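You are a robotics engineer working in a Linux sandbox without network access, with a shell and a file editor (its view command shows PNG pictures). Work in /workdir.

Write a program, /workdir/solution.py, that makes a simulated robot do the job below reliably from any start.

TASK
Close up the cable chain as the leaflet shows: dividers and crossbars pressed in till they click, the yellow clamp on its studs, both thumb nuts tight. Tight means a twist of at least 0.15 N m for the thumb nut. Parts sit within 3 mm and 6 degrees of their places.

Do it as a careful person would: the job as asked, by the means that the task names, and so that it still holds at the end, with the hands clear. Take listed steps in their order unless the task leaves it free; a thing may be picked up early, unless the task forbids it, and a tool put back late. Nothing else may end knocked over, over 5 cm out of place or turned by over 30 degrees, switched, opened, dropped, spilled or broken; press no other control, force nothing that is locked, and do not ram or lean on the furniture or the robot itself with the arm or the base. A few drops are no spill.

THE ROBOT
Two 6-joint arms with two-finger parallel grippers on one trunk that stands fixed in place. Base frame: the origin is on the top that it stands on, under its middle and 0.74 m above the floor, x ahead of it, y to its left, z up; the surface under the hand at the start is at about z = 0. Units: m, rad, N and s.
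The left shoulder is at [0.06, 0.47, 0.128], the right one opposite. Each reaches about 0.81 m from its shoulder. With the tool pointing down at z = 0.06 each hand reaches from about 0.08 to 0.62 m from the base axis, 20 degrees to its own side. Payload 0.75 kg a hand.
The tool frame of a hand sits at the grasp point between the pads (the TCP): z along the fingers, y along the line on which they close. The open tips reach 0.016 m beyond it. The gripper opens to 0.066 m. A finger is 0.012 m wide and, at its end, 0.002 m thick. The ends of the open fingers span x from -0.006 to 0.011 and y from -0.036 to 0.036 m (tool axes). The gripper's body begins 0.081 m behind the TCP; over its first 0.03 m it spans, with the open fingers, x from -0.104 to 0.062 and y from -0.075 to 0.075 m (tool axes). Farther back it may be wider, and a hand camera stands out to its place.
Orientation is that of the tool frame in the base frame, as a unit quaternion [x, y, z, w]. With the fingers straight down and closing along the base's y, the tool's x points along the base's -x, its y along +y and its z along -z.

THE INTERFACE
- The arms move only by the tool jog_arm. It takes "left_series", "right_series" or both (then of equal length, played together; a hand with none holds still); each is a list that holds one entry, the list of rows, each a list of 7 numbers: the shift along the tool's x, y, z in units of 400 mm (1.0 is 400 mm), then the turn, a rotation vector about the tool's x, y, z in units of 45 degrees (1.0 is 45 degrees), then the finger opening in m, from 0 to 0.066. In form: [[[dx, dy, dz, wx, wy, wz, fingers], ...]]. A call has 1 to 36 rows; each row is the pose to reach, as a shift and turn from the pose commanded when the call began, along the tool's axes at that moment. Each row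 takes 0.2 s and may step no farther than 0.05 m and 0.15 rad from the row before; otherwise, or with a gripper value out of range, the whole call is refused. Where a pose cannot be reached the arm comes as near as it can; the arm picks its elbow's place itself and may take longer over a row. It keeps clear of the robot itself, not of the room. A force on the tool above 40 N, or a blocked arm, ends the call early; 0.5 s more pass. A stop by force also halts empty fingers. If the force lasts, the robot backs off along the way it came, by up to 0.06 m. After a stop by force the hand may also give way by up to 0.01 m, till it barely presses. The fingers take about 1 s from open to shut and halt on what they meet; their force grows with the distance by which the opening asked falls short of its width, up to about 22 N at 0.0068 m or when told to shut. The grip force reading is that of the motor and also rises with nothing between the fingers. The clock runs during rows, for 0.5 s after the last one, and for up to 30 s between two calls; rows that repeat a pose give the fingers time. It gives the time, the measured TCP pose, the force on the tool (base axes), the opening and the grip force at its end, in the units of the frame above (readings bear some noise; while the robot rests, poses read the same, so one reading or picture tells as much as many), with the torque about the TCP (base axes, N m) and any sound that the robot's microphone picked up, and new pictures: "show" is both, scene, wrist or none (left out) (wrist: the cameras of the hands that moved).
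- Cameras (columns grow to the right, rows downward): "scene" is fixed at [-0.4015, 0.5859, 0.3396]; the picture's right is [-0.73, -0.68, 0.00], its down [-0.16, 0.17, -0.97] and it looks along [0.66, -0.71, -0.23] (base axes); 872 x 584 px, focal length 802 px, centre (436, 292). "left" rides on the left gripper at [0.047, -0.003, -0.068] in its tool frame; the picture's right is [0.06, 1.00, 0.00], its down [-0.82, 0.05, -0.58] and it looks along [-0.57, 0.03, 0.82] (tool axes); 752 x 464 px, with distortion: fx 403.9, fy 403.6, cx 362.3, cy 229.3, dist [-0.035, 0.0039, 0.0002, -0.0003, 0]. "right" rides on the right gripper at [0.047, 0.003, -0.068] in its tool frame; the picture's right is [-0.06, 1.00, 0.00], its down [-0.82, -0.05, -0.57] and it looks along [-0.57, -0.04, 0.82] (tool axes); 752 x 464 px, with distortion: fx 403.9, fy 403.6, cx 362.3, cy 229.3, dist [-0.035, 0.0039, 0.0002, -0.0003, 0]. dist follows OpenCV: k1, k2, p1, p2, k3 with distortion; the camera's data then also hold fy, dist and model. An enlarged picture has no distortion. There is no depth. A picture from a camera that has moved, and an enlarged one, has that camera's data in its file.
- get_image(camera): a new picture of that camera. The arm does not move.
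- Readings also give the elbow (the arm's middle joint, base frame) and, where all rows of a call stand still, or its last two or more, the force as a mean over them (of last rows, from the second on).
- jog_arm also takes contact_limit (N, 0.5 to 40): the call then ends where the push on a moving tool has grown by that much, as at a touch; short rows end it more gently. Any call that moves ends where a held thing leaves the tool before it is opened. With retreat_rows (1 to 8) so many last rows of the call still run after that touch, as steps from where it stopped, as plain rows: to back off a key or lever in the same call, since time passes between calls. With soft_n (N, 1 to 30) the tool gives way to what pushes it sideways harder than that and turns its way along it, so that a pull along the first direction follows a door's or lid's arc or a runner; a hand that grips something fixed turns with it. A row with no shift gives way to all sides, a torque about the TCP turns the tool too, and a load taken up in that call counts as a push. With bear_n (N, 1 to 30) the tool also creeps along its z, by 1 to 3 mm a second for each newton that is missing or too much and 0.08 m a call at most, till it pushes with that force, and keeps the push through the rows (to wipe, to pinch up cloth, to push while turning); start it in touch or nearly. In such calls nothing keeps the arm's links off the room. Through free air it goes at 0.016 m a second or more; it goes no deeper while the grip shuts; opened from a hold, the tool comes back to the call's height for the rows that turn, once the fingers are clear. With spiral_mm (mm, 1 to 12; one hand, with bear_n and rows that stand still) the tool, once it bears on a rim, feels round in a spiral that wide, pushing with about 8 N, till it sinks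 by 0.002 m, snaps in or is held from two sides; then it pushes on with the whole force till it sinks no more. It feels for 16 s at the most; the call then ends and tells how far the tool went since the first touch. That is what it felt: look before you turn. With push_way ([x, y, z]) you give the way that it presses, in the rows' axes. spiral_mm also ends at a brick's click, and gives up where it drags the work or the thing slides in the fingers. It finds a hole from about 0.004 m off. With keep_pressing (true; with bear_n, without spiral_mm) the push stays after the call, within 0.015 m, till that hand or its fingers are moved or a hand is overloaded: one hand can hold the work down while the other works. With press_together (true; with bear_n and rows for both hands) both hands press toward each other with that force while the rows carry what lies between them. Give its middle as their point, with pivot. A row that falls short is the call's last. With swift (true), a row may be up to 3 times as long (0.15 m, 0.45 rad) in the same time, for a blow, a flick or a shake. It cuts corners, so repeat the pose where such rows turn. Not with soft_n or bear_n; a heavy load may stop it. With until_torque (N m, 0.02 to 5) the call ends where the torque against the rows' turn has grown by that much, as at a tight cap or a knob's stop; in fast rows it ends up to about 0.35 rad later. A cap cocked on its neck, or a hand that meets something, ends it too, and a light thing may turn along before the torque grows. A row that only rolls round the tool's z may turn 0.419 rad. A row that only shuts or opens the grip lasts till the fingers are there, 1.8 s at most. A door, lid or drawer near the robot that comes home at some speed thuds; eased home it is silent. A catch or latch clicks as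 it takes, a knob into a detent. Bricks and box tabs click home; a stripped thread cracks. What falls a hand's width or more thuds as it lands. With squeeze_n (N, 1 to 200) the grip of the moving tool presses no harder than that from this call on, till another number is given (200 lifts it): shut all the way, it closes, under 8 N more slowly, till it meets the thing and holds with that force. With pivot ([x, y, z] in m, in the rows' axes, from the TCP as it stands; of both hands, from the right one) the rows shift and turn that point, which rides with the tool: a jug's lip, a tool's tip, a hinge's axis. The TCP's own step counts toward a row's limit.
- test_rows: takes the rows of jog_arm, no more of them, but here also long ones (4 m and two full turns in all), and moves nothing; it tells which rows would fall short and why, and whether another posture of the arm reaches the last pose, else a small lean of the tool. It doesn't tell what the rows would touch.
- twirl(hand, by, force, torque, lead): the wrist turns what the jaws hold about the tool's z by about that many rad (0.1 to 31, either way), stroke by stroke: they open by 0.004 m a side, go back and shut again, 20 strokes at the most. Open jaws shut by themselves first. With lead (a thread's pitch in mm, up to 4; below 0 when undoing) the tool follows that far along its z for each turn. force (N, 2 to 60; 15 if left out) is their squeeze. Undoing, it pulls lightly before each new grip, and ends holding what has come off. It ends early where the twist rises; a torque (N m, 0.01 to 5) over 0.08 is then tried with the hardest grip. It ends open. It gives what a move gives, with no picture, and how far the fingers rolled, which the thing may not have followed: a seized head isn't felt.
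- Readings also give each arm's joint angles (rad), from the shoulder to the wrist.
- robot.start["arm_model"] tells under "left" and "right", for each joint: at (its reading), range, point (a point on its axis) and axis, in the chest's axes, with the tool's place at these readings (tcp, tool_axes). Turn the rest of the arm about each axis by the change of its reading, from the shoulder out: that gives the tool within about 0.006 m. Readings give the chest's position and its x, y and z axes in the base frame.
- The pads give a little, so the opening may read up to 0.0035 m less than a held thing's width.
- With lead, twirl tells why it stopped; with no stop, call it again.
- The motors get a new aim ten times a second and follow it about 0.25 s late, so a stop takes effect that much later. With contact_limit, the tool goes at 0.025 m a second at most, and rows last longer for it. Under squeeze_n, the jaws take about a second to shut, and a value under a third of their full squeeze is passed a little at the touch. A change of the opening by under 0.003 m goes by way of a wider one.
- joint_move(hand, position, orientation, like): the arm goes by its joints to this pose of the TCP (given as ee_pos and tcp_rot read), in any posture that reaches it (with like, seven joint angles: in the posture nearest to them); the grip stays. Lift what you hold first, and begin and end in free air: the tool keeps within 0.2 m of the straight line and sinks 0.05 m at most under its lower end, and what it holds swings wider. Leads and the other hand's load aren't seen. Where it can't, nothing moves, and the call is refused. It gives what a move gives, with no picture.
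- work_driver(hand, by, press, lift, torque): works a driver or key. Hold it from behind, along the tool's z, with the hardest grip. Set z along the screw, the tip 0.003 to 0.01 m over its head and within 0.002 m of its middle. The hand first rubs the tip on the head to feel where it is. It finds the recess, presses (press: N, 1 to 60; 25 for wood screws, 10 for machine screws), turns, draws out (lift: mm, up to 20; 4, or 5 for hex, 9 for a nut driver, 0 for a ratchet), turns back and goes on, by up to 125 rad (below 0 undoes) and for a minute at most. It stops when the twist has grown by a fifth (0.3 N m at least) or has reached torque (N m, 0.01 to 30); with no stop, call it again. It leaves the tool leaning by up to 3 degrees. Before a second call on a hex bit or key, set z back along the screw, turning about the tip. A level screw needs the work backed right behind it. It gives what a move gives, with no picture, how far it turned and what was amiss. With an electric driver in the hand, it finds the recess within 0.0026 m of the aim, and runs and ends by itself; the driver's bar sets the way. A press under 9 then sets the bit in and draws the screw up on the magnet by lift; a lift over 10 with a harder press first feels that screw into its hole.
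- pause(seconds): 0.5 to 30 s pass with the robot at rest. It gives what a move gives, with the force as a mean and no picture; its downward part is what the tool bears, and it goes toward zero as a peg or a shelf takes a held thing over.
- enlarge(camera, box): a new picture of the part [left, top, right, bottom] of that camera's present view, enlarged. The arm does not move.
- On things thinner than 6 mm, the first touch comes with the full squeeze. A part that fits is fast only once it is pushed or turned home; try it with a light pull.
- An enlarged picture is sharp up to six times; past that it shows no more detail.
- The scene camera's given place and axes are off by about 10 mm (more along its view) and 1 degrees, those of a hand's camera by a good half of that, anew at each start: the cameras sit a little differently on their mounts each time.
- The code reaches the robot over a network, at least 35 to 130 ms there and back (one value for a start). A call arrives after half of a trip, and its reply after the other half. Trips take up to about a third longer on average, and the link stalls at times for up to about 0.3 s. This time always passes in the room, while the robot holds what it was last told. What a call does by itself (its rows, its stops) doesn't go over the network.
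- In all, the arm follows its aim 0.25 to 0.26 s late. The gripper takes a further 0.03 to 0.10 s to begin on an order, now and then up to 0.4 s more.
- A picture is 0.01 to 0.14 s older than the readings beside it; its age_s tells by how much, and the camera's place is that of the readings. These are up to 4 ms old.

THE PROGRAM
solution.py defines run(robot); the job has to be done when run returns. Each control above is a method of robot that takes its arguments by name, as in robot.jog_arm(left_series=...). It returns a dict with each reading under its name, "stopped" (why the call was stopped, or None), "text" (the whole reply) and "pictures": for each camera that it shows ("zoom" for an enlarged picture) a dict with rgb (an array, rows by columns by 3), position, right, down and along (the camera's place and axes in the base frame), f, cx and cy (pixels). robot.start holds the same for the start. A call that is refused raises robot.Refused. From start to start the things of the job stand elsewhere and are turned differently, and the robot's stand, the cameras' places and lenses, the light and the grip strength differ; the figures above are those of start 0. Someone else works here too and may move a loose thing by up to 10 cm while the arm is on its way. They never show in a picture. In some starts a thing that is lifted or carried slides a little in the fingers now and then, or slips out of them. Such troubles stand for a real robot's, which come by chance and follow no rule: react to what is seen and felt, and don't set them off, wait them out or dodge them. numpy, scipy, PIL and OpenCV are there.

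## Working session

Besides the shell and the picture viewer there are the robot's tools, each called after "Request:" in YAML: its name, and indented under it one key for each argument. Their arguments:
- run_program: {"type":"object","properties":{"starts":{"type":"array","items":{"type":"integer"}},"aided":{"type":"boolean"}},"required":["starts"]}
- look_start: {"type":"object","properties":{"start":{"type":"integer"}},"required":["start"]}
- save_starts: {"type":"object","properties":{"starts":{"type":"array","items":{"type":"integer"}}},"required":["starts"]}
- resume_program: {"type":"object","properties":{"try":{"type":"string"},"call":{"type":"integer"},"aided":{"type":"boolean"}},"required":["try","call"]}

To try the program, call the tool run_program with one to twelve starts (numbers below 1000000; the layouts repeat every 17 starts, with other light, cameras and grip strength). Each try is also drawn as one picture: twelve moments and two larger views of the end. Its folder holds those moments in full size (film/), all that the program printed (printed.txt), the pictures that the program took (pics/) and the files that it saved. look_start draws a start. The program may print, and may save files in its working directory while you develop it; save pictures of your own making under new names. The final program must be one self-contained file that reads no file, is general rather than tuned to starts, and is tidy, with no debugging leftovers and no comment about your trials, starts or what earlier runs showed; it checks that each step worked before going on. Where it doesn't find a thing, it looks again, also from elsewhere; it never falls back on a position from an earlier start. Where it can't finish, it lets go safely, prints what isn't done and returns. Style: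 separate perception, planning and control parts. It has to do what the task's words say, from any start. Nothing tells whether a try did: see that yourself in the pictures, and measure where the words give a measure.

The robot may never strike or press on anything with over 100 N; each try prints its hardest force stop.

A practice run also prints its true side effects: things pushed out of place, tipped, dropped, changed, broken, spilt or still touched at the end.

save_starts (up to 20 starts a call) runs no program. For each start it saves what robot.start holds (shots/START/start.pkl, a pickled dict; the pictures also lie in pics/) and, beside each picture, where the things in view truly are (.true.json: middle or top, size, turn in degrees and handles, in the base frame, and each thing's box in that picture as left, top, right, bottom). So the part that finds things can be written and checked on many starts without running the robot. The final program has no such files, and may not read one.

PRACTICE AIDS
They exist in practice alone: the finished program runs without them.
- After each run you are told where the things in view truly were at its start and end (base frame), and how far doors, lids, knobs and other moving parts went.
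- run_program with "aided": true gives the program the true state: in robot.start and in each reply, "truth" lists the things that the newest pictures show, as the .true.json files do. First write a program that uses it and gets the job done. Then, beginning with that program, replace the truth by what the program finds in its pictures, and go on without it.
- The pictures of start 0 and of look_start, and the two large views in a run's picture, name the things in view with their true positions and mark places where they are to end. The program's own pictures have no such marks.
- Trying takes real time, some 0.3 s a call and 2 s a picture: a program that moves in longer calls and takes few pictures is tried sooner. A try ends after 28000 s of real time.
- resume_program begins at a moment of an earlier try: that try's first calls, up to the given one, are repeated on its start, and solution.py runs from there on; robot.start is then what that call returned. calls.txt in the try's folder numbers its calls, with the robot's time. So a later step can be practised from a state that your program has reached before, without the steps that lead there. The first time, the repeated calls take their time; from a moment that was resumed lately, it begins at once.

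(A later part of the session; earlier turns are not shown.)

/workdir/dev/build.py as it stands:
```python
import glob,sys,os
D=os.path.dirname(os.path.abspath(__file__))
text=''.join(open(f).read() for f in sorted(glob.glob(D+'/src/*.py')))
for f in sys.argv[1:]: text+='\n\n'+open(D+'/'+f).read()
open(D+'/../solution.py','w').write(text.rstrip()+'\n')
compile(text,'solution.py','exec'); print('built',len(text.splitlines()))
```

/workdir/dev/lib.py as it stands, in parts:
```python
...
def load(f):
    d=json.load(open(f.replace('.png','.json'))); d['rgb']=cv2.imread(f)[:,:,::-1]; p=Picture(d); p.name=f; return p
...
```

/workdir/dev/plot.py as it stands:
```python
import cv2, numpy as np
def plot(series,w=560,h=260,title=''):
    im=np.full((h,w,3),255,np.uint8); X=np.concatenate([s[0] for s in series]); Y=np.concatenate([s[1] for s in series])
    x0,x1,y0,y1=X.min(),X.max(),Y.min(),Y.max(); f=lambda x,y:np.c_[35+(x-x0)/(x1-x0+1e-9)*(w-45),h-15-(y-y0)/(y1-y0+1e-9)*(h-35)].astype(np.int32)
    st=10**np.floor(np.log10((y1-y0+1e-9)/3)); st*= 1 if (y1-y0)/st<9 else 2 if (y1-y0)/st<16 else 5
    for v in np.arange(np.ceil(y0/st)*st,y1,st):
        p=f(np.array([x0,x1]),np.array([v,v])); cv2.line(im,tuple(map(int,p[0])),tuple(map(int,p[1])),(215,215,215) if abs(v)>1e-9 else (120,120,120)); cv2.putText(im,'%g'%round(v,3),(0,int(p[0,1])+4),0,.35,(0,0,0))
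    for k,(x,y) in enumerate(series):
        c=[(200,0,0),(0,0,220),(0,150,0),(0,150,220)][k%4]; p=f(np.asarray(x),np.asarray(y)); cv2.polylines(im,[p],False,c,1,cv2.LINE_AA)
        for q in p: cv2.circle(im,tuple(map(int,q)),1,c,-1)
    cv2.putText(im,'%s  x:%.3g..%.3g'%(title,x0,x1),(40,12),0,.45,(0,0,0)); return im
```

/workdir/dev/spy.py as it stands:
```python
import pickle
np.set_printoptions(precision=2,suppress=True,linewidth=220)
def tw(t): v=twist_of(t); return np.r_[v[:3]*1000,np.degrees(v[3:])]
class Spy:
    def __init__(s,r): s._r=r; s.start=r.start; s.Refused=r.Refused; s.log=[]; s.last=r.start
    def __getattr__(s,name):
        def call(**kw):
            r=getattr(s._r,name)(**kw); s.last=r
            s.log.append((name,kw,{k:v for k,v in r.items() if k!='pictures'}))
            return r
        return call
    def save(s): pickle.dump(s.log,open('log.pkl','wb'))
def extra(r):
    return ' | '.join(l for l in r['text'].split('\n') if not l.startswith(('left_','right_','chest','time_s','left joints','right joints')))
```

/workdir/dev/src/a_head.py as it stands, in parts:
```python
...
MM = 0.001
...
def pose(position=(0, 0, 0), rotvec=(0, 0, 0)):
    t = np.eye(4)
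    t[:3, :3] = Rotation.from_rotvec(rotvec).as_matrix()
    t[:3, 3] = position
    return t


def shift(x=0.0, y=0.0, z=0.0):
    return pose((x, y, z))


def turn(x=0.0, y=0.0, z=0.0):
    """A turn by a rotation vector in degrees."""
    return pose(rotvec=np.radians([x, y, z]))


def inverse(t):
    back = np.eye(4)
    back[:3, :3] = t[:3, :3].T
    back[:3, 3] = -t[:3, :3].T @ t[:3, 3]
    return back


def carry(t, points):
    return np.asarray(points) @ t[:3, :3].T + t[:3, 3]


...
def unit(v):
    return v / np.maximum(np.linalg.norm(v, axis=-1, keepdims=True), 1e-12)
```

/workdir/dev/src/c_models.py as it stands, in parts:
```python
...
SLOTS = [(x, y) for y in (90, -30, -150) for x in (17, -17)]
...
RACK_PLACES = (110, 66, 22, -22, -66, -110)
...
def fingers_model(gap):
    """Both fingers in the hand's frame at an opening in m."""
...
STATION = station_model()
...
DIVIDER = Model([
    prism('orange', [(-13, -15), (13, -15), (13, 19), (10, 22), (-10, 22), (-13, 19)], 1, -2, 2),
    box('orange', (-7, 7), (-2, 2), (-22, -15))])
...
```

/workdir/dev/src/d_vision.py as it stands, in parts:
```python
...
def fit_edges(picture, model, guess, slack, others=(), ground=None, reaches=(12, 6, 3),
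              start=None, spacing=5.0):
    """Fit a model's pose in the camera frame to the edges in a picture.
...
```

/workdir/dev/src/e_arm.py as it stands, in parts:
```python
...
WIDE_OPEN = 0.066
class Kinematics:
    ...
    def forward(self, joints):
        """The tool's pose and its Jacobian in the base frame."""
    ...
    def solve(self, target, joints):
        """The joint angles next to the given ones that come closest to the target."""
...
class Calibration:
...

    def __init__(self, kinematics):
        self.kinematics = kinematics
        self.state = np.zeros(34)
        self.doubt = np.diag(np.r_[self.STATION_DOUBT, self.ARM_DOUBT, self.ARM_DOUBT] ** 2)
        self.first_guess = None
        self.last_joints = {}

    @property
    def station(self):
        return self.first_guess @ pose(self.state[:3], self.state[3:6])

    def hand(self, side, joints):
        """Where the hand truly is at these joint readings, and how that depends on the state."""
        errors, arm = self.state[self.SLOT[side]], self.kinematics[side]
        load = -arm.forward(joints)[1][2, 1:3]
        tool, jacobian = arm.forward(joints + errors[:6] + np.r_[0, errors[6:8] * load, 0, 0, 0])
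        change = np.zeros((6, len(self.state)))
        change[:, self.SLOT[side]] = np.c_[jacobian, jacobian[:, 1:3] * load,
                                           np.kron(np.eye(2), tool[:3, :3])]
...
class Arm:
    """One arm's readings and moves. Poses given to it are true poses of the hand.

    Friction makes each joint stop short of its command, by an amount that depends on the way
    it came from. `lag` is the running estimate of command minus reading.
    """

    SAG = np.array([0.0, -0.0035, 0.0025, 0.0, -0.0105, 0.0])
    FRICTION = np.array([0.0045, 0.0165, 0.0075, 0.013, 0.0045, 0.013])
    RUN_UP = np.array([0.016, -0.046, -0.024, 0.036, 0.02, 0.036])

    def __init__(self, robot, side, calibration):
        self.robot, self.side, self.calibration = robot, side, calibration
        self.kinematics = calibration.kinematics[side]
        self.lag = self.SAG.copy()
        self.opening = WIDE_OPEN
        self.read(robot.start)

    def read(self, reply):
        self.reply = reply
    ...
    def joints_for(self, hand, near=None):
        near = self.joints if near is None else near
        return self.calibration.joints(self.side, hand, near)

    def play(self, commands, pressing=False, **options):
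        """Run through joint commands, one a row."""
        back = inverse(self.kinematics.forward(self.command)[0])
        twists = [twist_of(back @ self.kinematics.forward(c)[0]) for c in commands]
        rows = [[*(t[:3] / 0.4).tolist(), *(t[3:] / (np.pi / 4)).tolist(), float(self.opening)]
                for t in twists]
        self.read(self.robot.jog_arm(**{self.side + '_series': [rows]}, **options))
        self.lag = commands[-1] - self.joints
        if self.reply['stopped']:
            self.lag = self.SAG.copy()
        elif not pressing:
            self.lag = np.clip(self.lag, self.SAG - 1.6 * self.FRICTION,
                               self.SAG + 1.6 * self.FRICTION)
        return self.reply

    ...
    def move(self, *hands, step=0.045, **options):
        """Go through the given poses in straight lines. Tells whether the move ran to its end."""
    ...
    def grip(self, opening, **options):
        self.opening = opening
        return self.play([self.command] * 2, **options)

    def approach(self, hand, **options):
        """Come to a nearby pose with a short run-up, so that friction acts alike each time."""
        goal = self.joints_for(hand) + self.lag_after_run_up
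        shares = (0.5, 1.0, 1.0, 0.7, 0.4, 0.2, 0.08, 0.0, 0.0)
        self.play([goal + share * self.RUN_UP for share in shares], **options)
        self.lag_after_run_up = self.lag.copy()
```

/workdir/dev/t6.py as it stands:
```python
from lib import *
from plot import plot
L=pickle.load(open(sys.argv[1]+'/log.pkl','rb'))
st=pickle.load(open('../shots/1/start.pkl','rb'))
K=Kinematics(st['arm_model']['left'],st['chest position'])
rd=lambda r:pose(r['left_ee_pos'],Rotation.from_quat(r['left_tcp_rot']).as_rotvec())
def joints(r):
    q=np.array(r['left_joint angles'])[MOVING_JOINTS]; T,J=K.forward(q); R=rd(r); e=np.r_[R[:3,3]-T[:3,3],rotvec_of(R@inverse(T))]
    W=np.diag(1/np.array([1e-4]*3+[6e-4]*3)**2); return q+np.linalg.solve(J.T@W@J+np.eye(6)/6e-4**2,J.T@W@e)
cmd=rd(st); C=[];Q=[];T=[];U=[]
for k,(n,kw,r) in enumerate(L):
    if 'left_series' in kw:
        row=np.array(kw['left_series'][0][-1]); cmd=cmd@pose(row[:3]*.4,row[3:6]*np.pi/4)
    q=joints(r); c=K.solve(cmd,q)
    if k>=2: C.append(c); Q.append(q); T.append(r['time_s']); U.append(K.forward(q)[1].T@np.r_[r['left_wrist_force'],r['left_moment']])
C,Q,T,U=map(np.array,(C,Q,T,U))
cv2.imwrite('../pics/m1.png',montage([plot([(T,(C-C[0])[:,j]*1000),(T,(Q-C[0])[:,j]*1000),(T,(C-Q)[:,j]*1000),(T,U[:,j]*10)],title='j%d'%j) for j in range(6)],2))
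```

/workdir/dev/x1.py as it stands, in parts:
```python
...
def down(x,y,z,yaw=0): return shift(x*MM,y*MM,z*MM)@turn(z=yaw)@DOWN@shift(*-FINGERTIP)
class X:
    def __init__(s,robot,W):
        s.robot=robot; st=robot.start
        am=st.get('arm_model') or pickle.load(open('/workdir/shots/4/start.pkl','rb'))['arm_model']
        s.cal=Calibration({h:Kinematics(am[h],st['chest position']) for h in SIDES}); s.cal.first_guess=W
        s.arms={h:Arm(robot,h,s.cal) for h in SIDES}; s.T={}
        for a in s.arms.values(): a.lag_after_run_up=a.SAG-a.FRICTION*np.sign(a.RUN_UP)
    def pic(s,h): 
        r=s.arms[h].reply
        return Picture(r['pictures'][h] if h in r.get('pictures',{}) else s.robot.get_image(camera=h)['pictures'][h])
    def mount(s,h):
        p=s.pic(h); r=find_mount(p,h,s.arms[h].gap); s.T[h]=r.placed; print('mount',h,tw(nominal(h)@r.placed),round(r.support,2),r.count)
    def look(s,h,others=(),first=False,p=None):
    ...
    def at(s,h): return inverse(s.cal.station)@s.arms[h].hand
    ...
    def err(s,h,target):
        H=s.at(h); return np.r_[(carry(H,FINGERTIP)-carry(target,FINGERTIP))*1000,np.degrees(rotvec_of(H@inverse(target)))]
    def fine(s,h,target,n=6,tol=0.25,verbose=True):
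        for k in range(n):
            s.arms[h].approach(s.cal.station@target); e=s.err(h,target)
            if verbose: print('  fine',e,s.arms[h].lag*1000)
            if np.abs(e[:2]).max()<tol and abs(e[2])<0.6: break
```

View /workdir/pics/m1.png

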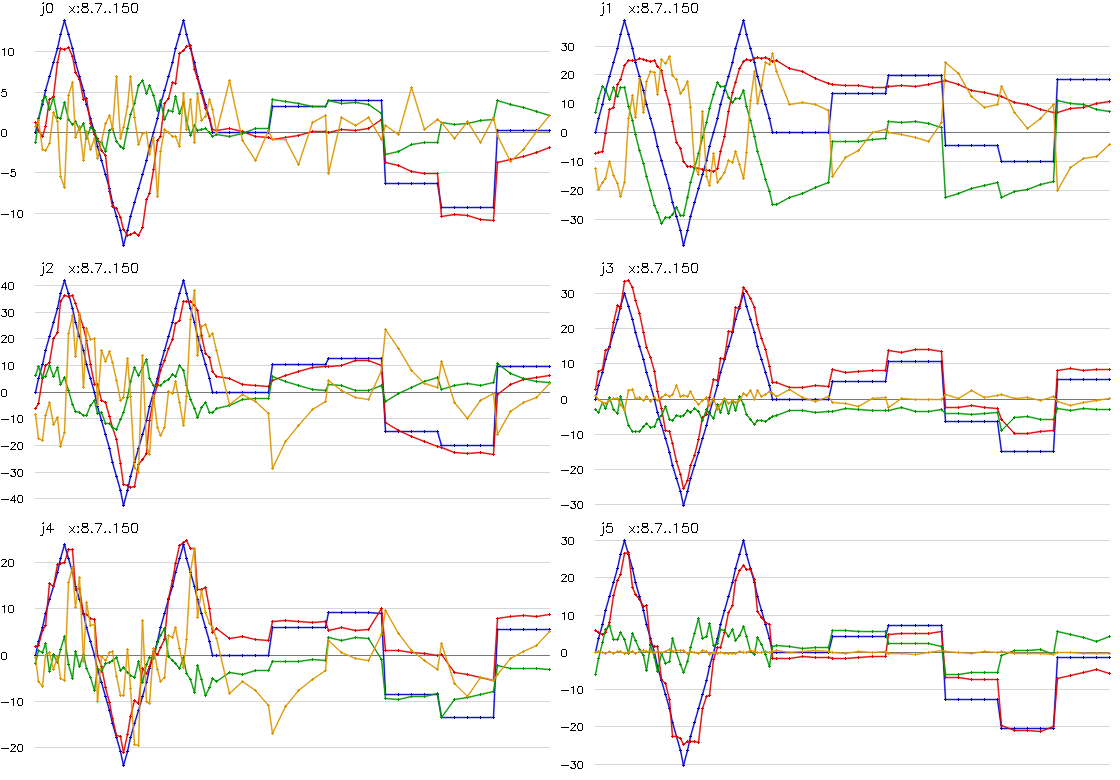

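```bash
cd /workdir/dev; python3 - <<'E'
s=open('src/e_arm.py').read()
s=s.replace("""    it came from. `lag` is the running estimate of command minus reading.
""","""    it came from. `command` is the running estimate of what the joints were last told.
""")
s=s.replace("""    SAG = np.array([0.0, -0.0035, 0.0025, 0.0, -0.0105, 0.0])
    FRICTION = np.array([0.0045, 0.0165, 0.0075, 0.013, 0.0045, 0.013])
""","""    SAG = np.array([0.0, -0.005, 0.0, 0.0, -0.005, 0.0])
    FRICTION = np.array([0.003, 0.02, 0.008, 0.004, 0.004, 0.004])
    MOST_LAG = np.array([0.01, 0.04, 0.025, 0.02, 0.02, 0.02])
""")
s=s.replace("""        self.lag = self.SAG.copy()
        self.opening = WIDE_OPEN
        self.read(robot.start)
""","""        self.opening = WIDE_OPEN
        self.read(robot.start)
        self.command = self.joints + self.SAG
""")
s=s.replace("""    @property
    def command(self):
        return self.joints + self.lag
""","""    @property
    def lag(self):
        return self.command - self.joints
""")
s=s.replace("""        self.lag = commands[-1] - self.joints
        if self.reply['stopped']:
            self.lag = self.SAG.copy()
        elif not pressing:
            self.lag = np.clip(self.lag, self.SAG - 1.6 * self.FRICTION,
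                               self.SAG + 1.6 * self.FRICTION)
""","""        self.command = commands[-1]
        if self.reply['stopped']:
            self.command = self.joints + self.SAG
        elif not pressing:
            self.command = self.joints + np.clip(self.lag, -self.MOST_LAG, self.MOST_LAG)
""")
s=s[:s.index("    def approach(")]+'''    def steer(self, hand, gain=0.7, **options):
        """Correct the command by a share of what the readings still lack of a nearby pose."""
        command = self.command + gain * (self.joints_for(hand) - self.joints)
        return self.play([command] * 2, **options)


'''
open('src/e_arm.py','w').write(s)
s=open('x1.py').read()
s=s.replace("        for a in s.arms.values(): a.lag_after_run_up=a.SAG-a.FRICTION*np.sign(a.RUN_UP)\n","")
s=s.replace("""            s.arms[h].approach(s.cal.station@target); e=s.err(h,target)
            if verbose: print('  fine',e,s.arms[h].lag*1000)
            if np.abs(e[:2]).max()<tol and abs(e[2])<0.6: break""","""            s.arms[h].steer(s.cal.station@target); e=s.err(h,target); E.append(e[:3])
            if np.abs(e[:2]).max()<tol and abs(e[2])<1: break
        if verbose: print('  fine',*np.round(E,1),e[3:],(s.arms[h].lag*1000).round(0))
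    def held(s,h,model,guess,slack,p=None):
        a=s.arms[h]; p=p or s.pic(h); T=s.T[h]; g=T@inverse(a.hand)@s.cal.station
        r=fit_edges(p,model,T@guess,slack,others=[(fingers_model(a.gap),T),(STATION,g)],ground=g,reaches=(10,5,3),spacing=2)
        print('held',tw(inverse(guess)@inverse(T)@r.placed),round(r.support,2),r.count,np.sqrt(np.diag(r.doubt))*([1000]*3+[57]*3))
        return inverse(T)@r.placed""").replace("verbose=True):\n","verbose=True):\n        E=[]\n")
open('x1.py','w').write(s)
E
cat > e1.py <<'E'
def run(robot):
    robot=Spy(robot)
    try: go(robot)
    finally: robot.save()
def go(robot):
    d=np.array([t['centre'] for t in robot.start['truth'] if 'divider' in t['name']])
    x=X(robot,shift(d[0,0]+.15,d[:,1].mean(),0)); L,R=x.arms['left'],x.arms['right']; S=lambda: x.cal.station
    R.move(down(330,-420,200,0))
    L.move(S()@down(-150,200,200,0),show='wrist'); x.mount('left')
    L.move(S()@down(-40,60,150,0),show='wrist'); x.look('left',first=True)
    L.move(S()@down(-20,60,110,-90),show='wrist'); x.look('left')
    h='left'
    for k in range(3):
        y=RACK_PLACES[k]; sx,sy=SLOTS[k]; print('=== divider',k)
        L.opening=0.02
        L.move(S()@down(-150,y,90,0),S()@down(-150,y,55,0),show='wrist'); x.look(h)
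        x.fine(h,down(-150,y,55,0),tol=1)
        L.move(S()@down(-150,y,22,0),step=0.015); x.fine(h,down(-150,y,22,0),tol=0.5)
        L.grip(0.0); G=inverse(x.at(h))@shift(-.15,y*MM,.026)
        L.move(S()@down(-150,y,90,0),step=0.015)
        L.move(S()@down(sx,sy,90,-90),S()@down(sx,sy,32,-90),show='wrist'); p=x.look(h,[(DIVIDER,G)])
        G=x.held(h,DIVIDER,G,[.002,.001,.002,.02,.05,.02],p)
        off=[(0,0),(1.2,1.0),(-1.5,-2)][k]
        goal=lambda z: shift((sx+off[0])*MM,(sy+off[1])*MM,(23+z)*MM)@turn(z=-90)@inverse(G)
        def where(tag): print(tag,(carry(x.at(h)@G,[0,0,-.022])*1000-[sx,sy,1]).round(1),L.force,(L.lag*1000).round(0),L.gap,extra(L.reply))
        L.move(S()@goal(9.5),step=.01); x.fine(h,goal(9.5),n=8); where('hover')
        if k==0:
            for j in range(12):
                J=L.kinematics.forward(L.command)[1]
                L.play([L.command+np.linalg.solve(J,[0,0,-.003,0,0,0])]*2,pressing=True); where('down')
                if 'click' in L.reply['text']: break
        else:
            L.play([L.command]*3,pressing=True,bear_n=18,spiral_mm=4); where('spiral'); L.command=L.joints+L.SAG
        x.held(h,DIVIDER,G,[.002,.001,.002,.02,.05,.02])
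        L.grip(0.012); where('open'); L.move(S()@down(sx,sy,90,-90),step=.02,show='wrist')
        print([t for t in L.reply['truth'] if 'divider' in t['name'] and t['centre'][0]>d[0,0]+.05][-1:])
E
python3 build.py spy.py x1.py e1.py
```

```text
built 792
```

Request:
run_program:
  starts: [1]
  aided: true

```text
start 1: the program ran to its end; ended at 177 s after 100 calls; force stops 0; side effects: none; picture: runs/013_start1/film.png
truly, at the start (base frame, m): hose clamp middle [0.099, -0.282, 0.009], turned -81.0 degrees; hose divider middle [0.205, 0.135, 0.026], turned 0.0 degrees; hose divider middle [0.205, 0.091, 0.026], turned 0.0 degrees; hose divider middle [0.205, 0.047, 0.026], turned 0.0 degrees; hose divider middle [0.205, 0.003, 0.026], turned 0.0 degrees; hose divider middle [0.205, -0.041, 0.026], turned 0.0 degrees; hose divider middle [0.205, -0.085, 0.026], turned 0.0 degrees; crossbar middle [0.139, 0.337, 0.004], turned 14.0 degrees; crossbar middle [0.248, 0.358, 0.012], turned 0.0 degrees; crossbar middle [0.3, 0.352, 0.012], turned 1.0 degrees; crossbar middle [0.467, 0.308, 0.004], turned -27.0 degrees; crossbar middle [0.392, 0.355, 0.012], turned -2.0 degrees; thumb nut middle [0.382, -0.298, 0.008], turned 81.0 degrees; thumb nut middle [0.27, -0.269, 0.008], turned -156.0 degrees; cable chain leaflet middle [0.558, -0.044, 0.133], turned -90.0 degrees
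truly, at the end (base frame, m): hose clamp middle [0.099, -0.282, 0.009], turned -81.0 degrees; hose divider middle [0.338, 0.115, 0.023], turned -90.0 degrees; hose divider middle [0.367, -0.001, 0.027], turned -91.0 degrees; hose divider middle [0.205, 0.003, 0.026], turned 0.0 degrees; hose divider middle [0.205, -0.041, 0.026], turned 0.0 degrees; hose divider middle [0.205, -0.085, 0.026], turned 0.0 degrees; crossbar middle [0.139, 0.337, 0.004], turned 14.0 degrees; crossbar middle [0.467, 0.308, 0.004], turned -27.0 degrees; crossbar middle [0.392, 0.355, 0.012], turned -2.0 degrees; thumb nut middle [0.382, -0.298, 0.008], turned 81.0 degrees; thumb nut middle [0.27, -0.269, 0.008], turned -156.0 degrees; cable chain leaflet middle [0.558, -0.044, 0.133], turned -90.0 degrees
 ] [-0.9  0.3 -3.3] [-0.8  0.  -3. ] [ 0.2  0.1 -2.6] [ 0.29  0.08 -0.35] [ -0. -26. -12.  -3.  -3.  10.]
look left 0.65 382 miss [-0.07 -0.09 -0.17  0.1  -0.01  0.16] after [ 0.01  0.05 -0.05  0.09  0.01  0.05]
held [ 0.62 -0.98  0.04  0.08 -0.4   0.15] 0.59 55 [0.83 0.1  0.78 0.18 1.2  0.33]
  fine [-0.4  1.5 -2.9] [ 0.3  0.5 -2.7] [ 0.3  0.4 -2.6] [ 0.5 -0.  -1.7] [ 0.3 -0.4 -1.7] [ 0.3 -0.5 -1.7] [ 0.2 -0.4 -1.7] [-0.  -0.7 -3.2] [ 0.04  0.1  -0.13] [  0. -22.  -3.  -6.  -4.   6.]
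hover [1.1 0.4 6.3] [ 5.4 -6.   2.1] [  0. -22.  -3.  -6.  -4.   6.] 0.0029 
spiral [ 0.1 -1.4 -0.2] [ 2.1 -2.9 -1.1] [ 0. -5.  0.  0. -5.  0.] 0.0029 the left tool went since the first touch: [-0.0011, -0.0005, -0.0056] | stopped in row 3 (left hand): it sank and bears again, or is held from two sides; the commanded pose is now the measured one
held [-0.51  0.16  0.73 -0.28  0.81  0.28] 0.72 63 [0.15 0.08 0.4  0.19 0.19 0.26]
open [-2.1 -2.3 -0.1] [-0.5 -1.8  2.4] [-4. -4. -1. -3. -7. -3.] 0.0097 
[{'name': 'hose divider', 'centre': [0.338, 0.115, 0.023], 'size': [0.026, 0.004, 0.044], 'yaw': -90.0, 'tilt': 0, 'foot_top_z': [0.001, 0.045]}]
=== divider 2
look left 0.61 403 miss [-0.03  0.18 -0.53  0.09  0.03 -0.08] after [-0.01  0.01 -0.06  0.02  0.02 -0.  ]
  fine [-1.5 -0.1 -3. ] [-1.   1.8 -2.9] [-0.5  1.6 -3.1] [-0.2  0.7 -3.2] [-0.1  0.6 -3.2] [-0.2  1.5 -3. ] [0.51 0.19 0.06] [  0. -14.  -2.   1.  -9.   2.]
  fine [-0.6  3.  -4.7] [-0.8  3.1 -4.2] [-0.5  1.3 -4.1] [-0.7  1.4 -3.8] [-0.3  0.2 -2.7] [-0.4 -0.8 -2.5] [0.09 0.12 0.26] [  1. -22.  -2.   1.  -6.  -3.]
look left 0.74 405 miss [ 0.42 -0.41  0.67 -0.26  0.17  0.02] after [ 0.03 -0.09 -0.09 -0.2   0.04 -0.01]
held [-0.23 -1.04  1.06 -0.06 -0.07 -0.05] 0.55 73 [0.09 0.05 0.17 0.13 0.15 0.21]
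  fine [ 1.1 -0.7  1.2] [ 0.8 -0.  -1.3] [-0.7 -1.2 -2.5] [-1.  -0.4 -2.3] [-1.6  0.6 -1.9] [-0.3  0.7  1.5] [0.8 0.2 5. ] [ 1.  -0.4  5.5] [-0.18 -0.12  0.04] [  3. -22.  14.  -1. -20.   3.]
hover [-0.5 -2.4 15. ] [-1.3  2.9 -0.1] [  3. -22.  14.  -1. -20.   3.] 0.0029 
spiral [-1.8 -4.4  6.5] [-7.7 15.2  4.9] [  -4.   26. -107.    7.   92.    3.] 0.0029 the left tool went since the first touch: [-0.0037, 0.0015, -0.0005]
held [ 0.15  0.11 -0.07  1.1   0.69  0.33] 0.65 108 [0.09 0.03 0.17 0.08 0.16 0.19]
open [-1.9 -4.4  3.3] [2.  0.6 5.7] [  1. -12.   2.  -3.  -4.   4.] 0.0115 
[{'name': 'hose divider', 'centre': [0.367, -0.001, 0.027], 'size': [0.026, 0.004, 0.044], 'yaw': -91.0, 'tilt': 26, 'foot_top_z': [0.002, 0.052]}]
```

```bash
cd /workdir; head -32 runs/013_start1/printed.txt | cut -c1-230; ls -l --time-style=full-iso runs/013_start1/pics/*.png | awk '{print substr($7,1,10), $9}' | sed 's/runs.*pics.//' | tr '\n' ' '; ls -l --time-style=full-iso runs/013_start1/film.png; ls -l --time-style=full-iso runs/012_start1/{film.png,solution.py,log.pkl} 
```

```text
mount left [ 6.6  -6.71 -1.61  0.03 -0.68  0.96] 0.58 216
look left 0.74 1054 miss [ 5.09 -3.05  1.54  2.41  0.71 -2.76] after [-0.    0.01  0.    0.    0.    0.  ]
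look left 0.82 1267 miss [-1.2   1.87 -0.2   0.37 -0.46  0.05] after [ 0.    0.03  0.01  0.01 -0.    0.01]
=== divider 0
look left 0.69 367 miss [-2.05  1.42 -0.47  0.11  0.31  0.1 ] after [-0.13  0.17 -0.23  0.13  0.13  0.07]
  fine [ 0.3  2.4 -1.8] [-1.6  1.5 -2.3] [-1.   1.7 -2.3] [-0.6  1.1 -1.7] [-0.2 -0.4 -1.6] [-0.1 -0.6 -1.5] [-0.04  0.03  0.07] [ 1.  4. -8. -4. -2. -2.]
  fine [-1.1  2.7 -2.6] [-1.1  2.9 -2.6] [-0.2  1.1  0.1] [ 0.1 -0.   0.4] [0.01 0.15 0.14] [  3.  16. -10.  -4.  -8.   8.]
look left 0.78 459 miss [-0.   -0.03 -0.67 -0.12  0.   -0.03] after [ 0.   -0.04 -0.04 -0.06  0.02 -0.02]
held [ 0.15 -1.48 -0.45 -0.47  0.22 -0.21] 0.63 86 [0.1  0.05 0.2  0.13 0.16 0.2 ]
  fine [-0.3 -0.7 -0.3] [-1.  -0.8 -0.8] [-0.9 -0.8 -1. ] [-0.1 -0.3 -1.2] [ 0.2  0.7 -1. ] [ 0.3  0.5 -1.3] [ 0.3  0.6 -1.5] [ 0.1  1.  -1.7] [0.04 0.3  0.26] [  4.   3.  -8. -10.  -1.   1.]
hover [-0.   1.   7.8] [-2.3  2.3 -0.1] [  4.   3.  -8. -10.  -1.   1.] 0.0029 
down [0.3 0.7 7.7] [ 0.  -0.4  1.7] [  4.   6.  -4. -10.  -7.   2.] 0.0029 
down [ 1.5 -1.1  7.2] [ 2.  -2.8  3.2] [  4.  11.  -2. -11.  -3.   3.] 0.0029 
down [ 2.  -1.5  6.5] [ 1.5 -2.2  6.2] [  4.  13.   2. -11.  -7.   4.] 0.0029 
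down [ 2.1 -1.6  6.3] [-0.3  1.   8.5] [  4.  18.   4. -11. -12.   4.] 0.0029 
down [ 2.9 -2.   6. ] [ 3.4 -2.1 18.7] [  3.  22.   6.  -9. -15.   4.] 0.0029 
down [ 3.6 -3.   6.1] [ 3.5 -3.3 19.5] [  4.  29.   6. -11. -13.   5.] 0.0029 
down [ 4.5 -3.7  6.3] [ 2.4 -3.7 21.8] [  4.  33.  10. -11. -18.   6.] 0.0029 
down [ 5.1 -4.6  6. ] [ 1.3 -3.  23.5] [  3.  39.   9. -10. -15.   5.] 0.0029 
down [ 6.2 -5.8  6. ] [ 1.2 -2.4 27.3] [  4.  44.  10. -12. -13.   7.] 0.0029 
down [ 6.7 -7.2  5.4] [ 2.2 -2.8 29.1] [  3.  49.  10. -11. -10.   6.] 0.0029 
down [ 7.3 -8.4  5.4] [ 1.6 -2.2 29.7] [  2.  54.  12. -11. -11.   5.] 0.0029 
down [ 7.3 -9.6  4.9] [-0.2 -2.8 31.5] [ -1.  59.  12.  -8. -11.   4.] 0.0029 
held [-0.58  0.28  2.23  0.12  4.08  0.69] 0.91 86 [0.11 0.07 0.18 0.16 0.18 0.24]
open [ 4.  -8.8 -0.3] [-4.1  0.5 28. ] [ -4.  40.   8. -11. -12.   1.] 0.0106 
[{'name': 'hose divider', 'centre': [0.364, 0.109, 0.022], 'size': [0.026, 0.004, 0.044], 'yaw': -90.0, 'tilt': 55, 'foot_top_z': [0.007, 0.036]}]
=== divider 1
look left 0.67 318 miss [-0.37  0.25 -0.11  0.15  0.13 -0.04] after [-0.06  0.07 -0.15  0.1   0.11  0.02]
  fine [-3.3  4.1 -6.8] [-0.8  1.9 -3.5] [-0.1  0.6 -0.7] [ 0.37  0.18 -0.1 ] [  2.   2. -18.  -8.  -1.   7.]
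  fine [-1.8  4.2 -5.8] [-1.9  3.8 -5.7] [-1.1  1.6 -4. ] [-0.9  0.3 -3.3] [-0.8  0.  -3. ] [ 0.2  0.1 -2.6] [ 0.29  0.08 -0.35] [ -0. -26. -12.  -3.  -3.  10.]
look left 0.65 382 miss [-0.07 -0.09 -0.17  0.1  -0.01  0.16] after [ 0.01  0.05 -0.05  0.09  0.01  0.05]
held [ 0.62 -0.98  0.04  0.08 -0.4   0.15] 0.59 55 [0.83 0.1  0.78 0.18 1.2  0.33]
00:00:00.0 000_left.png 00:00:00.0 000_right.png 00:00:00.0 000_scene.png 00:00:00.0 002_left.png 00:00:00.0 003_left.png 00:00:00.0 005_left.png 00:00:00.0 007_left.png 00:00:00.0 025_left.png 00:00:00.0 052_left.png 00:00:00.0 054_left.png 00:00:00.0 055_left.png 00:00:00.0 071_left.png 00:00:00.0 085_left.png 00:00:00.0 087_left.png 00:00:00.0 088_left.png 00:00:00.0 107_left.png 00:00:00.0 121_left.png 00:00:00.0 123_left.png -rw-r--r-- 1 agent agent 1376236 1970-01-01 00:00:00.000000000 +0000 runs/013_start1/film.png
-rw-r--r-- 1 agent agent 1311741 1970-01-01 00:00:00.000000000 +0000 runs/012_start1/film.png
-rw-r--r-- 1 agent agent  336871 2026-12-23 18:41:27.068662683 +0000 runs/012_start1/log.pkl
-rw-r--r-- 1 agent agent   36639 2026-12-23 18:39:34.757097566 +0000 runs/012_start1/solution.py
```

```bash
cd /workdir/dev; python3 - <<'E'
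import pickle
L=pickle.load(open('../runs/013_start1/log.pkl','rb'))
print(set(k for n,kw,r in L for k in r))
print(set(l[:60] for n,kw,r in L for l in r['text'].split('\n') if not l.startswith(('left_','right_','chest','time_s','left joints','right joints'))))
E
cat > e2.py <<'E'
import time
def run(robot):
    robot=Spy(robot)
    try: go(robot)
    finally: robot.save()
def go(robot):
    x=X(robot,shift(0.355,0.025,0)); L,R=x.arms['left'],x.arms['right']; S=lambda: x.cal.station
    R.move(down(330,-420,200,0))
    L.move(S()@down(0,30,120,-90))
    goal=L.command.copy(); t=time.time(); t0=robot.last['time_s']
    for j,st in ((0,.0008),(2,.0025),(4,.002)):
        for s in [*range(1,13),*range(11,-9,-1),*range(-7,1)]:
            L.play([goal+s*st*np.eye(6)[j]],pressing=True)
    print('real',time.time()-t,'sim',robot.last['time_s']-t0)
E
python3 build.py spy.py x1.py e2.py
```

```text
{"left joints allow a turn about the tool's z of", 'right_wrist_force', 'right_tcp_rot', 'left_mean force', 'right_mean force', 'left_finger_gap', 'left_finger_force', 'chest axes', 'left_elbow', 'right_finger_force', 'the left tool went since the first touch', 'right_moment', 'right_joint angles', 'stopped', 'chest position', 'left_tcp_rot', 'right_elbow', 'left_wrist_force', 'time_s', "right joints allow a turn about the tool's z of", 'right_finger_gap', 'text', 'right_ee_pos', 'left_moment', 'stopped in row 3 (left hand)', 'truth', 'taken', 'left_ee_pos', 'left_joint angles'}
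{'the left tool went since the first touch: [-0.0037, 0.0015, ', 'the left tool went since the first touch: [-0.0011, -0.0005,', 'taken', 'stopped in row 3 (left hand): it sank and bears again, or is'}
built 770
```

Request:
run_program:
  starts: [1,2]
  aided: false

```text
start 1: the program ran to its end; ended at 106 s after 122 calls; force stops 0; side effects: none; picture: runs/014_start1/film.png
truly, at the start (base frame, m): hose clamp middle [0.099, -0.282, 0.009], turned -81.0 degrees; hose divider middle [0.205, 0.135, 0.026], turned 0.0 degrees; hose divider middle [0.205, 0.091, 0.026], turned 0.0 degrees; hose divider middle [0.205, 0.047, 0.026], turned 0.0 degrees; hose divider middle [0.205, 0.003, 0.026], turned 0.0 degrees; hose divider middle [0.205, -0.041, 0.026], turned 0.0 degrees; hose divider middle [0.205, -0.085, 0.026], turned 0.0 degrees; crossbar middle [0.139, 0.337, 0.004], turned 14.0 degrees; crossbar middle [0.248, 0.358, 0.012], turned 0.0 degrees; crossbar middle [0.3, 0.352, 0.012], turned 1.0 degrees; crossbar middle [0.467, 0.308, 0.004], turned -27.0 degrees; crossbar middle [0.392, 0.355, 0.012], turned -2.0 degrees; thumb nut middle [0.382, -0.298, 0.008], turned 81.0 degrees; thumb nut middle [0.27, -0.269, 0.008], turned -156.0 degrees; cable chain leaflet middle [0.558, -0.044, 0.133], turned -90.0 degrees
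truly, at the end (base frame, m): hose clamp middle [0.099, -0.282, 0.009], turned -81.0 degrees; hose divider middle [0.205, 0.135, 0.026], turned 0.0 degrees; hose divider middle [0.205, 0.091, 0.026], turned 0.0 degrees; hose divider middle [0.205, 0.047, 0.026], turned 0.0 degrees; hose divider middle [0.205, 0.003, 0.026], turned 0.0 degrees; hose divider middle [0.205, -0.041, 0.026], turned 0.0 degrees; hose divider middle [0.205, -0.085, 0.026], turned 0.0 degrees; crossbar middle [0.139, 0.337, 0.004], turned 14.0 degrees; crossbar middle [0.248, 0.358, 0.012], turned 0.0 degrees; crossbar middle [0.3, 0.352, 0.012], turned 1.0 degrees; crossbar middle [0.467, 0.308, 0.004], turned -27.0 degrees; crossbar middle [0.392, 0.355, 0.012], turned -2.0 degrees; thumb nut middle [0.382, -0.298, 0.008], turned 81.0 degrees; thumb nut middle [0.27, -0.269, 0.008], turned -156.0 degrees; cable chain leaflet middle [0.558, -0.044, 0.133], turned -90.0 degrees
real 90.64993000030518 sim 97.89999999999999

start 2: the program ran to its end; ended at 109 s after 122 calls; force stops 0; side effects: none; picture: runs/014_start2/film.png
truly, at the start (base frame, m): hose clamp middle [0.102, -0.281, 0.009], turned -128.0 degrees; hose divider middle [0.155, 0.085, 0.026], turned 0.0 degrees; hose divider middle [0.155, 0.041, 0.026], turned 0.0 degrees; hose divider middle [0.155, -0.003, 0.026], turned 0.0 degrees; hose divider middle [0.155, -0.047, 0.026], turned 0.0 degrees; hose divider middle [0.155, -0.091, 0.026], turned 0.0 degrees; hose divider middle [0.155, -0.135, 0.026], turned 0.0 degrees; crossbar middle [0.085, 0.262, 0.004], turned 25.0 degrees; crossbar middle [0.198, 0.308, 0.012], turned 0.0 degrees; crossbar middle [0.25, 0.302, 0.012], turned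 1.0 degrees; crossbar middle [0.302, 0.308, 0.012], turned -1.0 degrees; crossbar middle [0.424, 0.336, 0.004], turned 1.0 degrees; thumb nut middle [0.308, -0.37, 0.008], turned -35.0 degrees; thumb nut middle [0.213, -0.124, 0.008], turned -129.0 degrees; cable chain leaflet middle [0.526, -0.025, 0.133], turned -88.0 degrees
truly, at the end (base frame, m): hose clamp middle [0.102, -0.281, 0.009], turned -128.0 degrees; hose divider middle [0.155, 0.085, 0.026], turned 0.0 degrees; hose divider middle [0.155, 0.041, 0.026], turned 0.0 degrees; hose divider middle [0.155, -0.003, 0.026], turned 0.0 degrees; hose divider middle [0.155, -0.047, 0.026], turned 0.0 degrees; hose divider middle [0.155, -0.091, 0.026], turned 0.0 degrees; hose divider middle [0.155, -0.135, 0.026], turned 0.0 degrees; crossbar middle [0.085, 0.262, 0.004], turned 25.0 degrees; crossbar middle [0.198, 0.308, 0.012], turned 0.0 degrees; crossbar middle [0.25, 0.302, 0.012], turned 1.0 degrees; crossbar middle [0.302, 0.308, 0.012], turned -1.0 degrees; crossbar middle [0.424, 0.336, 0.004], turned 1.0 degrees; thumb nut middle [0.308, -0.37, 0.008], turned -35.0 degrees; thumb nut middle [0.213, -0.124, 0.008], turned -129.0 degrees; cable chain leaflet middle [0.526, -0.025, 0.133], turned -88.0 degrees
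real 93.92976021766663 sim 101.0
```

```bash
cd /workdir/dev; python3 t6.py ../runs/014_start1
```

```text
(no output)
```

View /workdir/pics/m1.png

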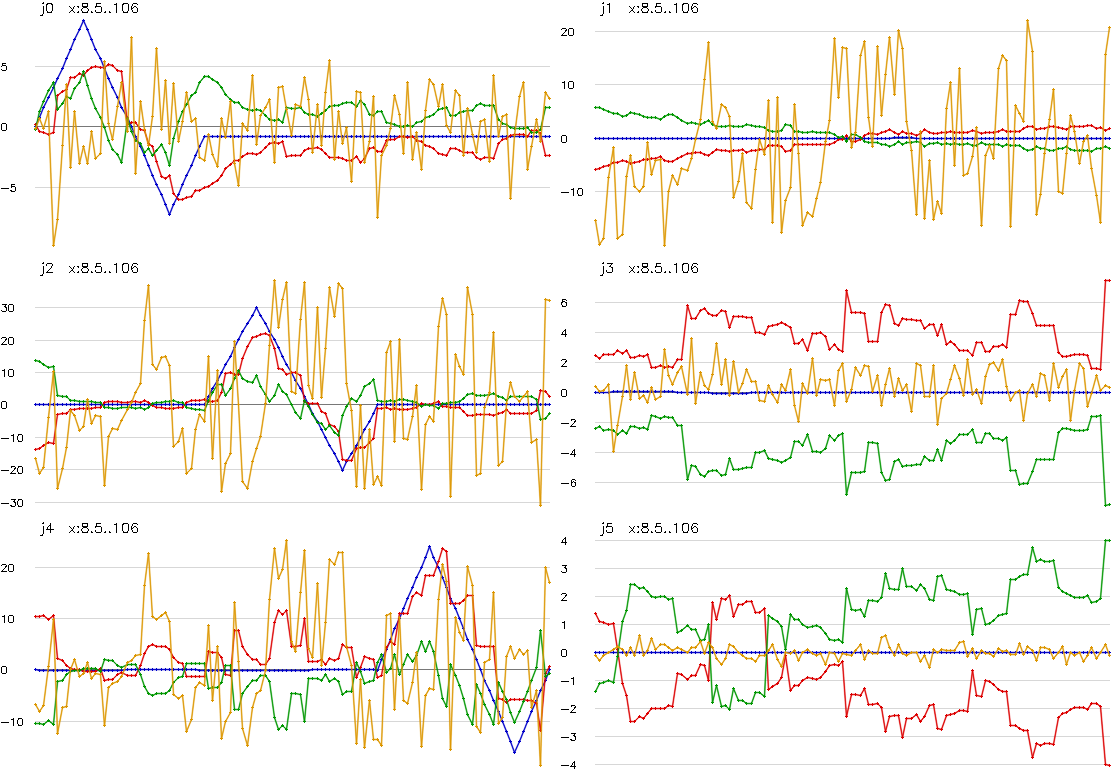

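```bash
cd /workdir/dev; cat > e2.py <<'E'
def run(robot):
    x=X(robot,shift(0.355,0.025,0)); L,R=x.arms['left'],x.arms['right']; S=lambda: x.cal.station
    R.move(down(330,-420,200,0))
    L.move(S()@down(0,30,120,-90))
    def series(name,rows,n,**kw):
        P=[np.r_[L.reply['left_ee_pos'],L.joints]]; F=[]
        for k in range(n):
            L.read(robot.jog_arm(left_series=[rows(k)],**kw)); P.append(np.r_[L.reply['left_ee_pos'],L.joints]); F.append(L.force[0])
        P=np.diff(P,axis=0)*1000; print(name); print(P.T[[0,1,2,7]].round(1)); print(np.round(F))
    z=[0.0]*6+[0.066]
    series('zero1',lambda k:[z],10)
    series('zero5',lambda k:[z]*5,6)
    series('tiny',lambda k:[[0.0001*(-1)**k]+z[1:]],12)
    series('tiny5',lambda k:[[0.0001*(-1)**k]+z[1:]]*5,6)
    series('roll',lambda k:[[0,0,0,0,0,0.03*(-1)**k,0.066]],8)
    series('contact',lambda k:[[0.0005*(-1)**k]+z[1:]],6,contact_limit=20)
E
python3 build.py spy.py x1.py e2.py
```

```text
built 772
```

Request:
run_program:
  starts: [1]
  aided: true

```text
start 1: the program ran to its end; ended at 56 s after 50 calls; force stops 0; side effects: none; picture: runs/015_start1/film.png
truly, at the start (base frame, m): hose clamp middle [0.099, -0.282, 0.009], turned -81.0 degrees; hose divider middle [0.205, 0.135, 0.026], turned 0.0 degrees; hose divider middle [0.205, 0.091, 0.026], turned 0.0 degrees; hose divider middle [0.205, 0.047, 0.026], turned 0.0 degrees; hose divider middle [0.205, 0.003, 0.026], turned 0.0 degrees; hose divider middle [0.205, -0.041, 0.026], turned 0.0 degrees; hose divider middle [0.205, -0.085, 0.026], turned 0.0 degrees; crossbar middle [0.139, 0.337, 0.004], turned 14.0 degrees; crossbar middle [0.248, 0.358, 0.012], turned 0.0 degrees; crossbar middle [0.3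, 0.352, 0.012], turned 1.0 degrees; crossbar middle [0.467, 0.308, 0.004], turned -27.0 degrees; crossbar middle [0.392, 0.355, 0.012], turned -2.0 degrees; thumb nut middle [0.382, -0.298, 0.008], turned 81.0 degrees; thumb nut middle [0.27, -0.269, 0.008], turned -156.0 degrees; cable chain leaflet middle [0.558, -0.044, 0.133], turned -90.0 degrees
truly, at the end (base frame, m): hose clamp middle [0.099, -0.282, 0.009], turned -81.0 degrees; hose divider middle [0.205, 0.135, 0.026], turned 0.0 degrees; hose divider middle [0.205, 0.091, 0.026], turned 0.0 degrees; hose divider middle [0.205, 0.047, 0.026], turned 0.0 degrees; hose divider middle [0.205, 0.003, 0.026], turned 0.0 degrees; hose divider middle [0.205, -0.041, 0.026], turned 0.0 degrees; hose divider middle [0.205, -0.085, 0.026], turned 0.0 degrees; crossbar middle [0.139, 0.337, 0.004], turned 14.0 degrees; crossbar middle [0.248, 0.358, 0.012], turned 0.0 degrees; crossbar middle [0.3, 0.352, 0.012], turned 1.0 degrees; crossbar middle [0.467, 0.308, 0.004], turned -27.0 degrees; crossbar middle [0.392, 0.355, 0.012], turned -2.0 degrees; thumb nut middle [0.382, -0.298, 0.008], turned 81.0 degrees; thumb nut middle [0.27, -0.269, 0.008], turned -156.0 degrees; cable chain leaflet middle [0.558, -0.044, 0.133], turned -90.0 degrees
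zero1
[[ 0.   0.1  0.   0.1  0.2  0.   0.   0.1  0.   0. ]
 [ 0.1  0.   0.   0.1  0.1  0.   0.1  0.   0.1  0. ]
 [-0.1 -0.1 -0.2 -0.1  0.2 -0.1 -0.1 -0.1 -0.1 -0.1]
 [-0.   2.5 -0.6 -0.4  0.7 -0.3  3.1 -0.1 -0.6 -0.3]]
[-4. -4. -3. -4. -3. -4. -4. -3. -4. -2.]
zero5
[[ 0.1  0.   0.   0.3  0.   0. ]
 [ 0.1  0.1  0.1 -0.1  0.1  0. ]
 [-0.4 -0.2 -0.2 -0.4 -0.2 -0.1]
 [-1.9  2.8 -0.9 -0.5 -0.9  2.9]]
[-3. -2. -2. -2. -2. -2.]
tiny
[[ 0.1  0.  -0.2  0.   0.   0.   0.   0.   0.  -0.1  0.   0.1]
 [ 0.   0.   0.   0.   0.   0.   0.   0.   0.   0.2  0.   0. ]
 [-0.1 -0.1 -0.1 -0.1 -0.1 -0.1 -0.1  0.  -0.1 -0.1 -0.1  0. ]
 [-0.1 -0.3 -0.7 -0.3 -0.3 -0.3 -0.3  0.  -0.3  2.2 -0.3  0.2]]
[-2. -2. -1. -2. -2. -2. -2. -3. -2. -2. -2. -2.]
tiny5
[[ 0.   0.   0.1  0.   0.   0. ]
 [ 0.   0.   0.1  0.1  0.   0. ]
 [-0.2 -0.1 -0.2 -0.1 -0.1 -0.2]
 [-0.6 -0.3 -0.7 -0.6 -0.3  2.5]]
[-2. -2. -2. -2. -2. -1.]
roll
[[  0.1  -0.8   0.1   0.1   0.1   0.2   0.1  -0.5]
 [ -0.5   0.6   0.1   0.    0.1  -0.2   0.1  -0.2]
 [ -2.6  -0.1  -0.1   0.    0.   -0.1  -0.3  -0.2]
 [-13.4   6.1  -0.3  -2.5   3.2  -2.7  -4.1   1.5]]
[ 1. -0.  0.  1. -1.  4.  5.  4.]
contact
[[ 0.1 -0.1  0.   0.   0.  -0.1]
 [ 0.1  0.1  0.  -0.1  0.   0.1]
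 [-0.1 -0.1 -0.1  0.2 -0.1 -0.1]
 [-0.4 -0.7 -0.3  0.9 -0.3  2.9]]
[4. 3. 3. 4. 4. 2.]
```

```bash
cd /workdir/dev; cat > e2.py <<'E'
def run(robot):
    x=X(robot,shift(0.355,0.025,0)); L,R=x.arms['left'],x.arms['right']; S=lambda: x.cal.station
    R.move(down(330,-420,200,0))
    L.move(S()@down(0,30,140,-90))
    J=L.kinematics.forward(L.command)[1]; tan=unit(J[:3,0]); rad=np.cross([0,0,1],tan); B=np.array([tan,rad,[0,0,1]])
    def series(name,step,rows,n):
        P=[np.array(L.reply['left_ee_pos'])]; Q=[]
        for k in range(n):
            J=L.kinematics.forward(L.command)[1]
            L.play([L.command+np.linalg.solve(J,np.r_[step(k)*(i+1)*MM,0,0,0]) for i in range(rows)],pressing=True); P.append(np.array(L.reply['left_ee_pos']))
        print(name); print((np.diff(P,axis=0)@B.T*1000).T.round(1))
    for s,rows in ((.1,10),(.25,8),(.5,4),(1,2),(2,1)):
        series('tan %g x%d'%(s,rows),lambda k:tan*s*(1 if k<4 else -1),rows,8)
    series('down',lambda k:np.array([0,0,-3.]),4,2)
    for s,rows in ((.1,10),(.25,8),(.5,4),(2,1)):
        series('down %g x%d'%(s,rows),lambda k:np.array([0,0,-s]),rows,6)
E
python3 build.py spy.py x1.py e2.py
```

```text
built 772
```

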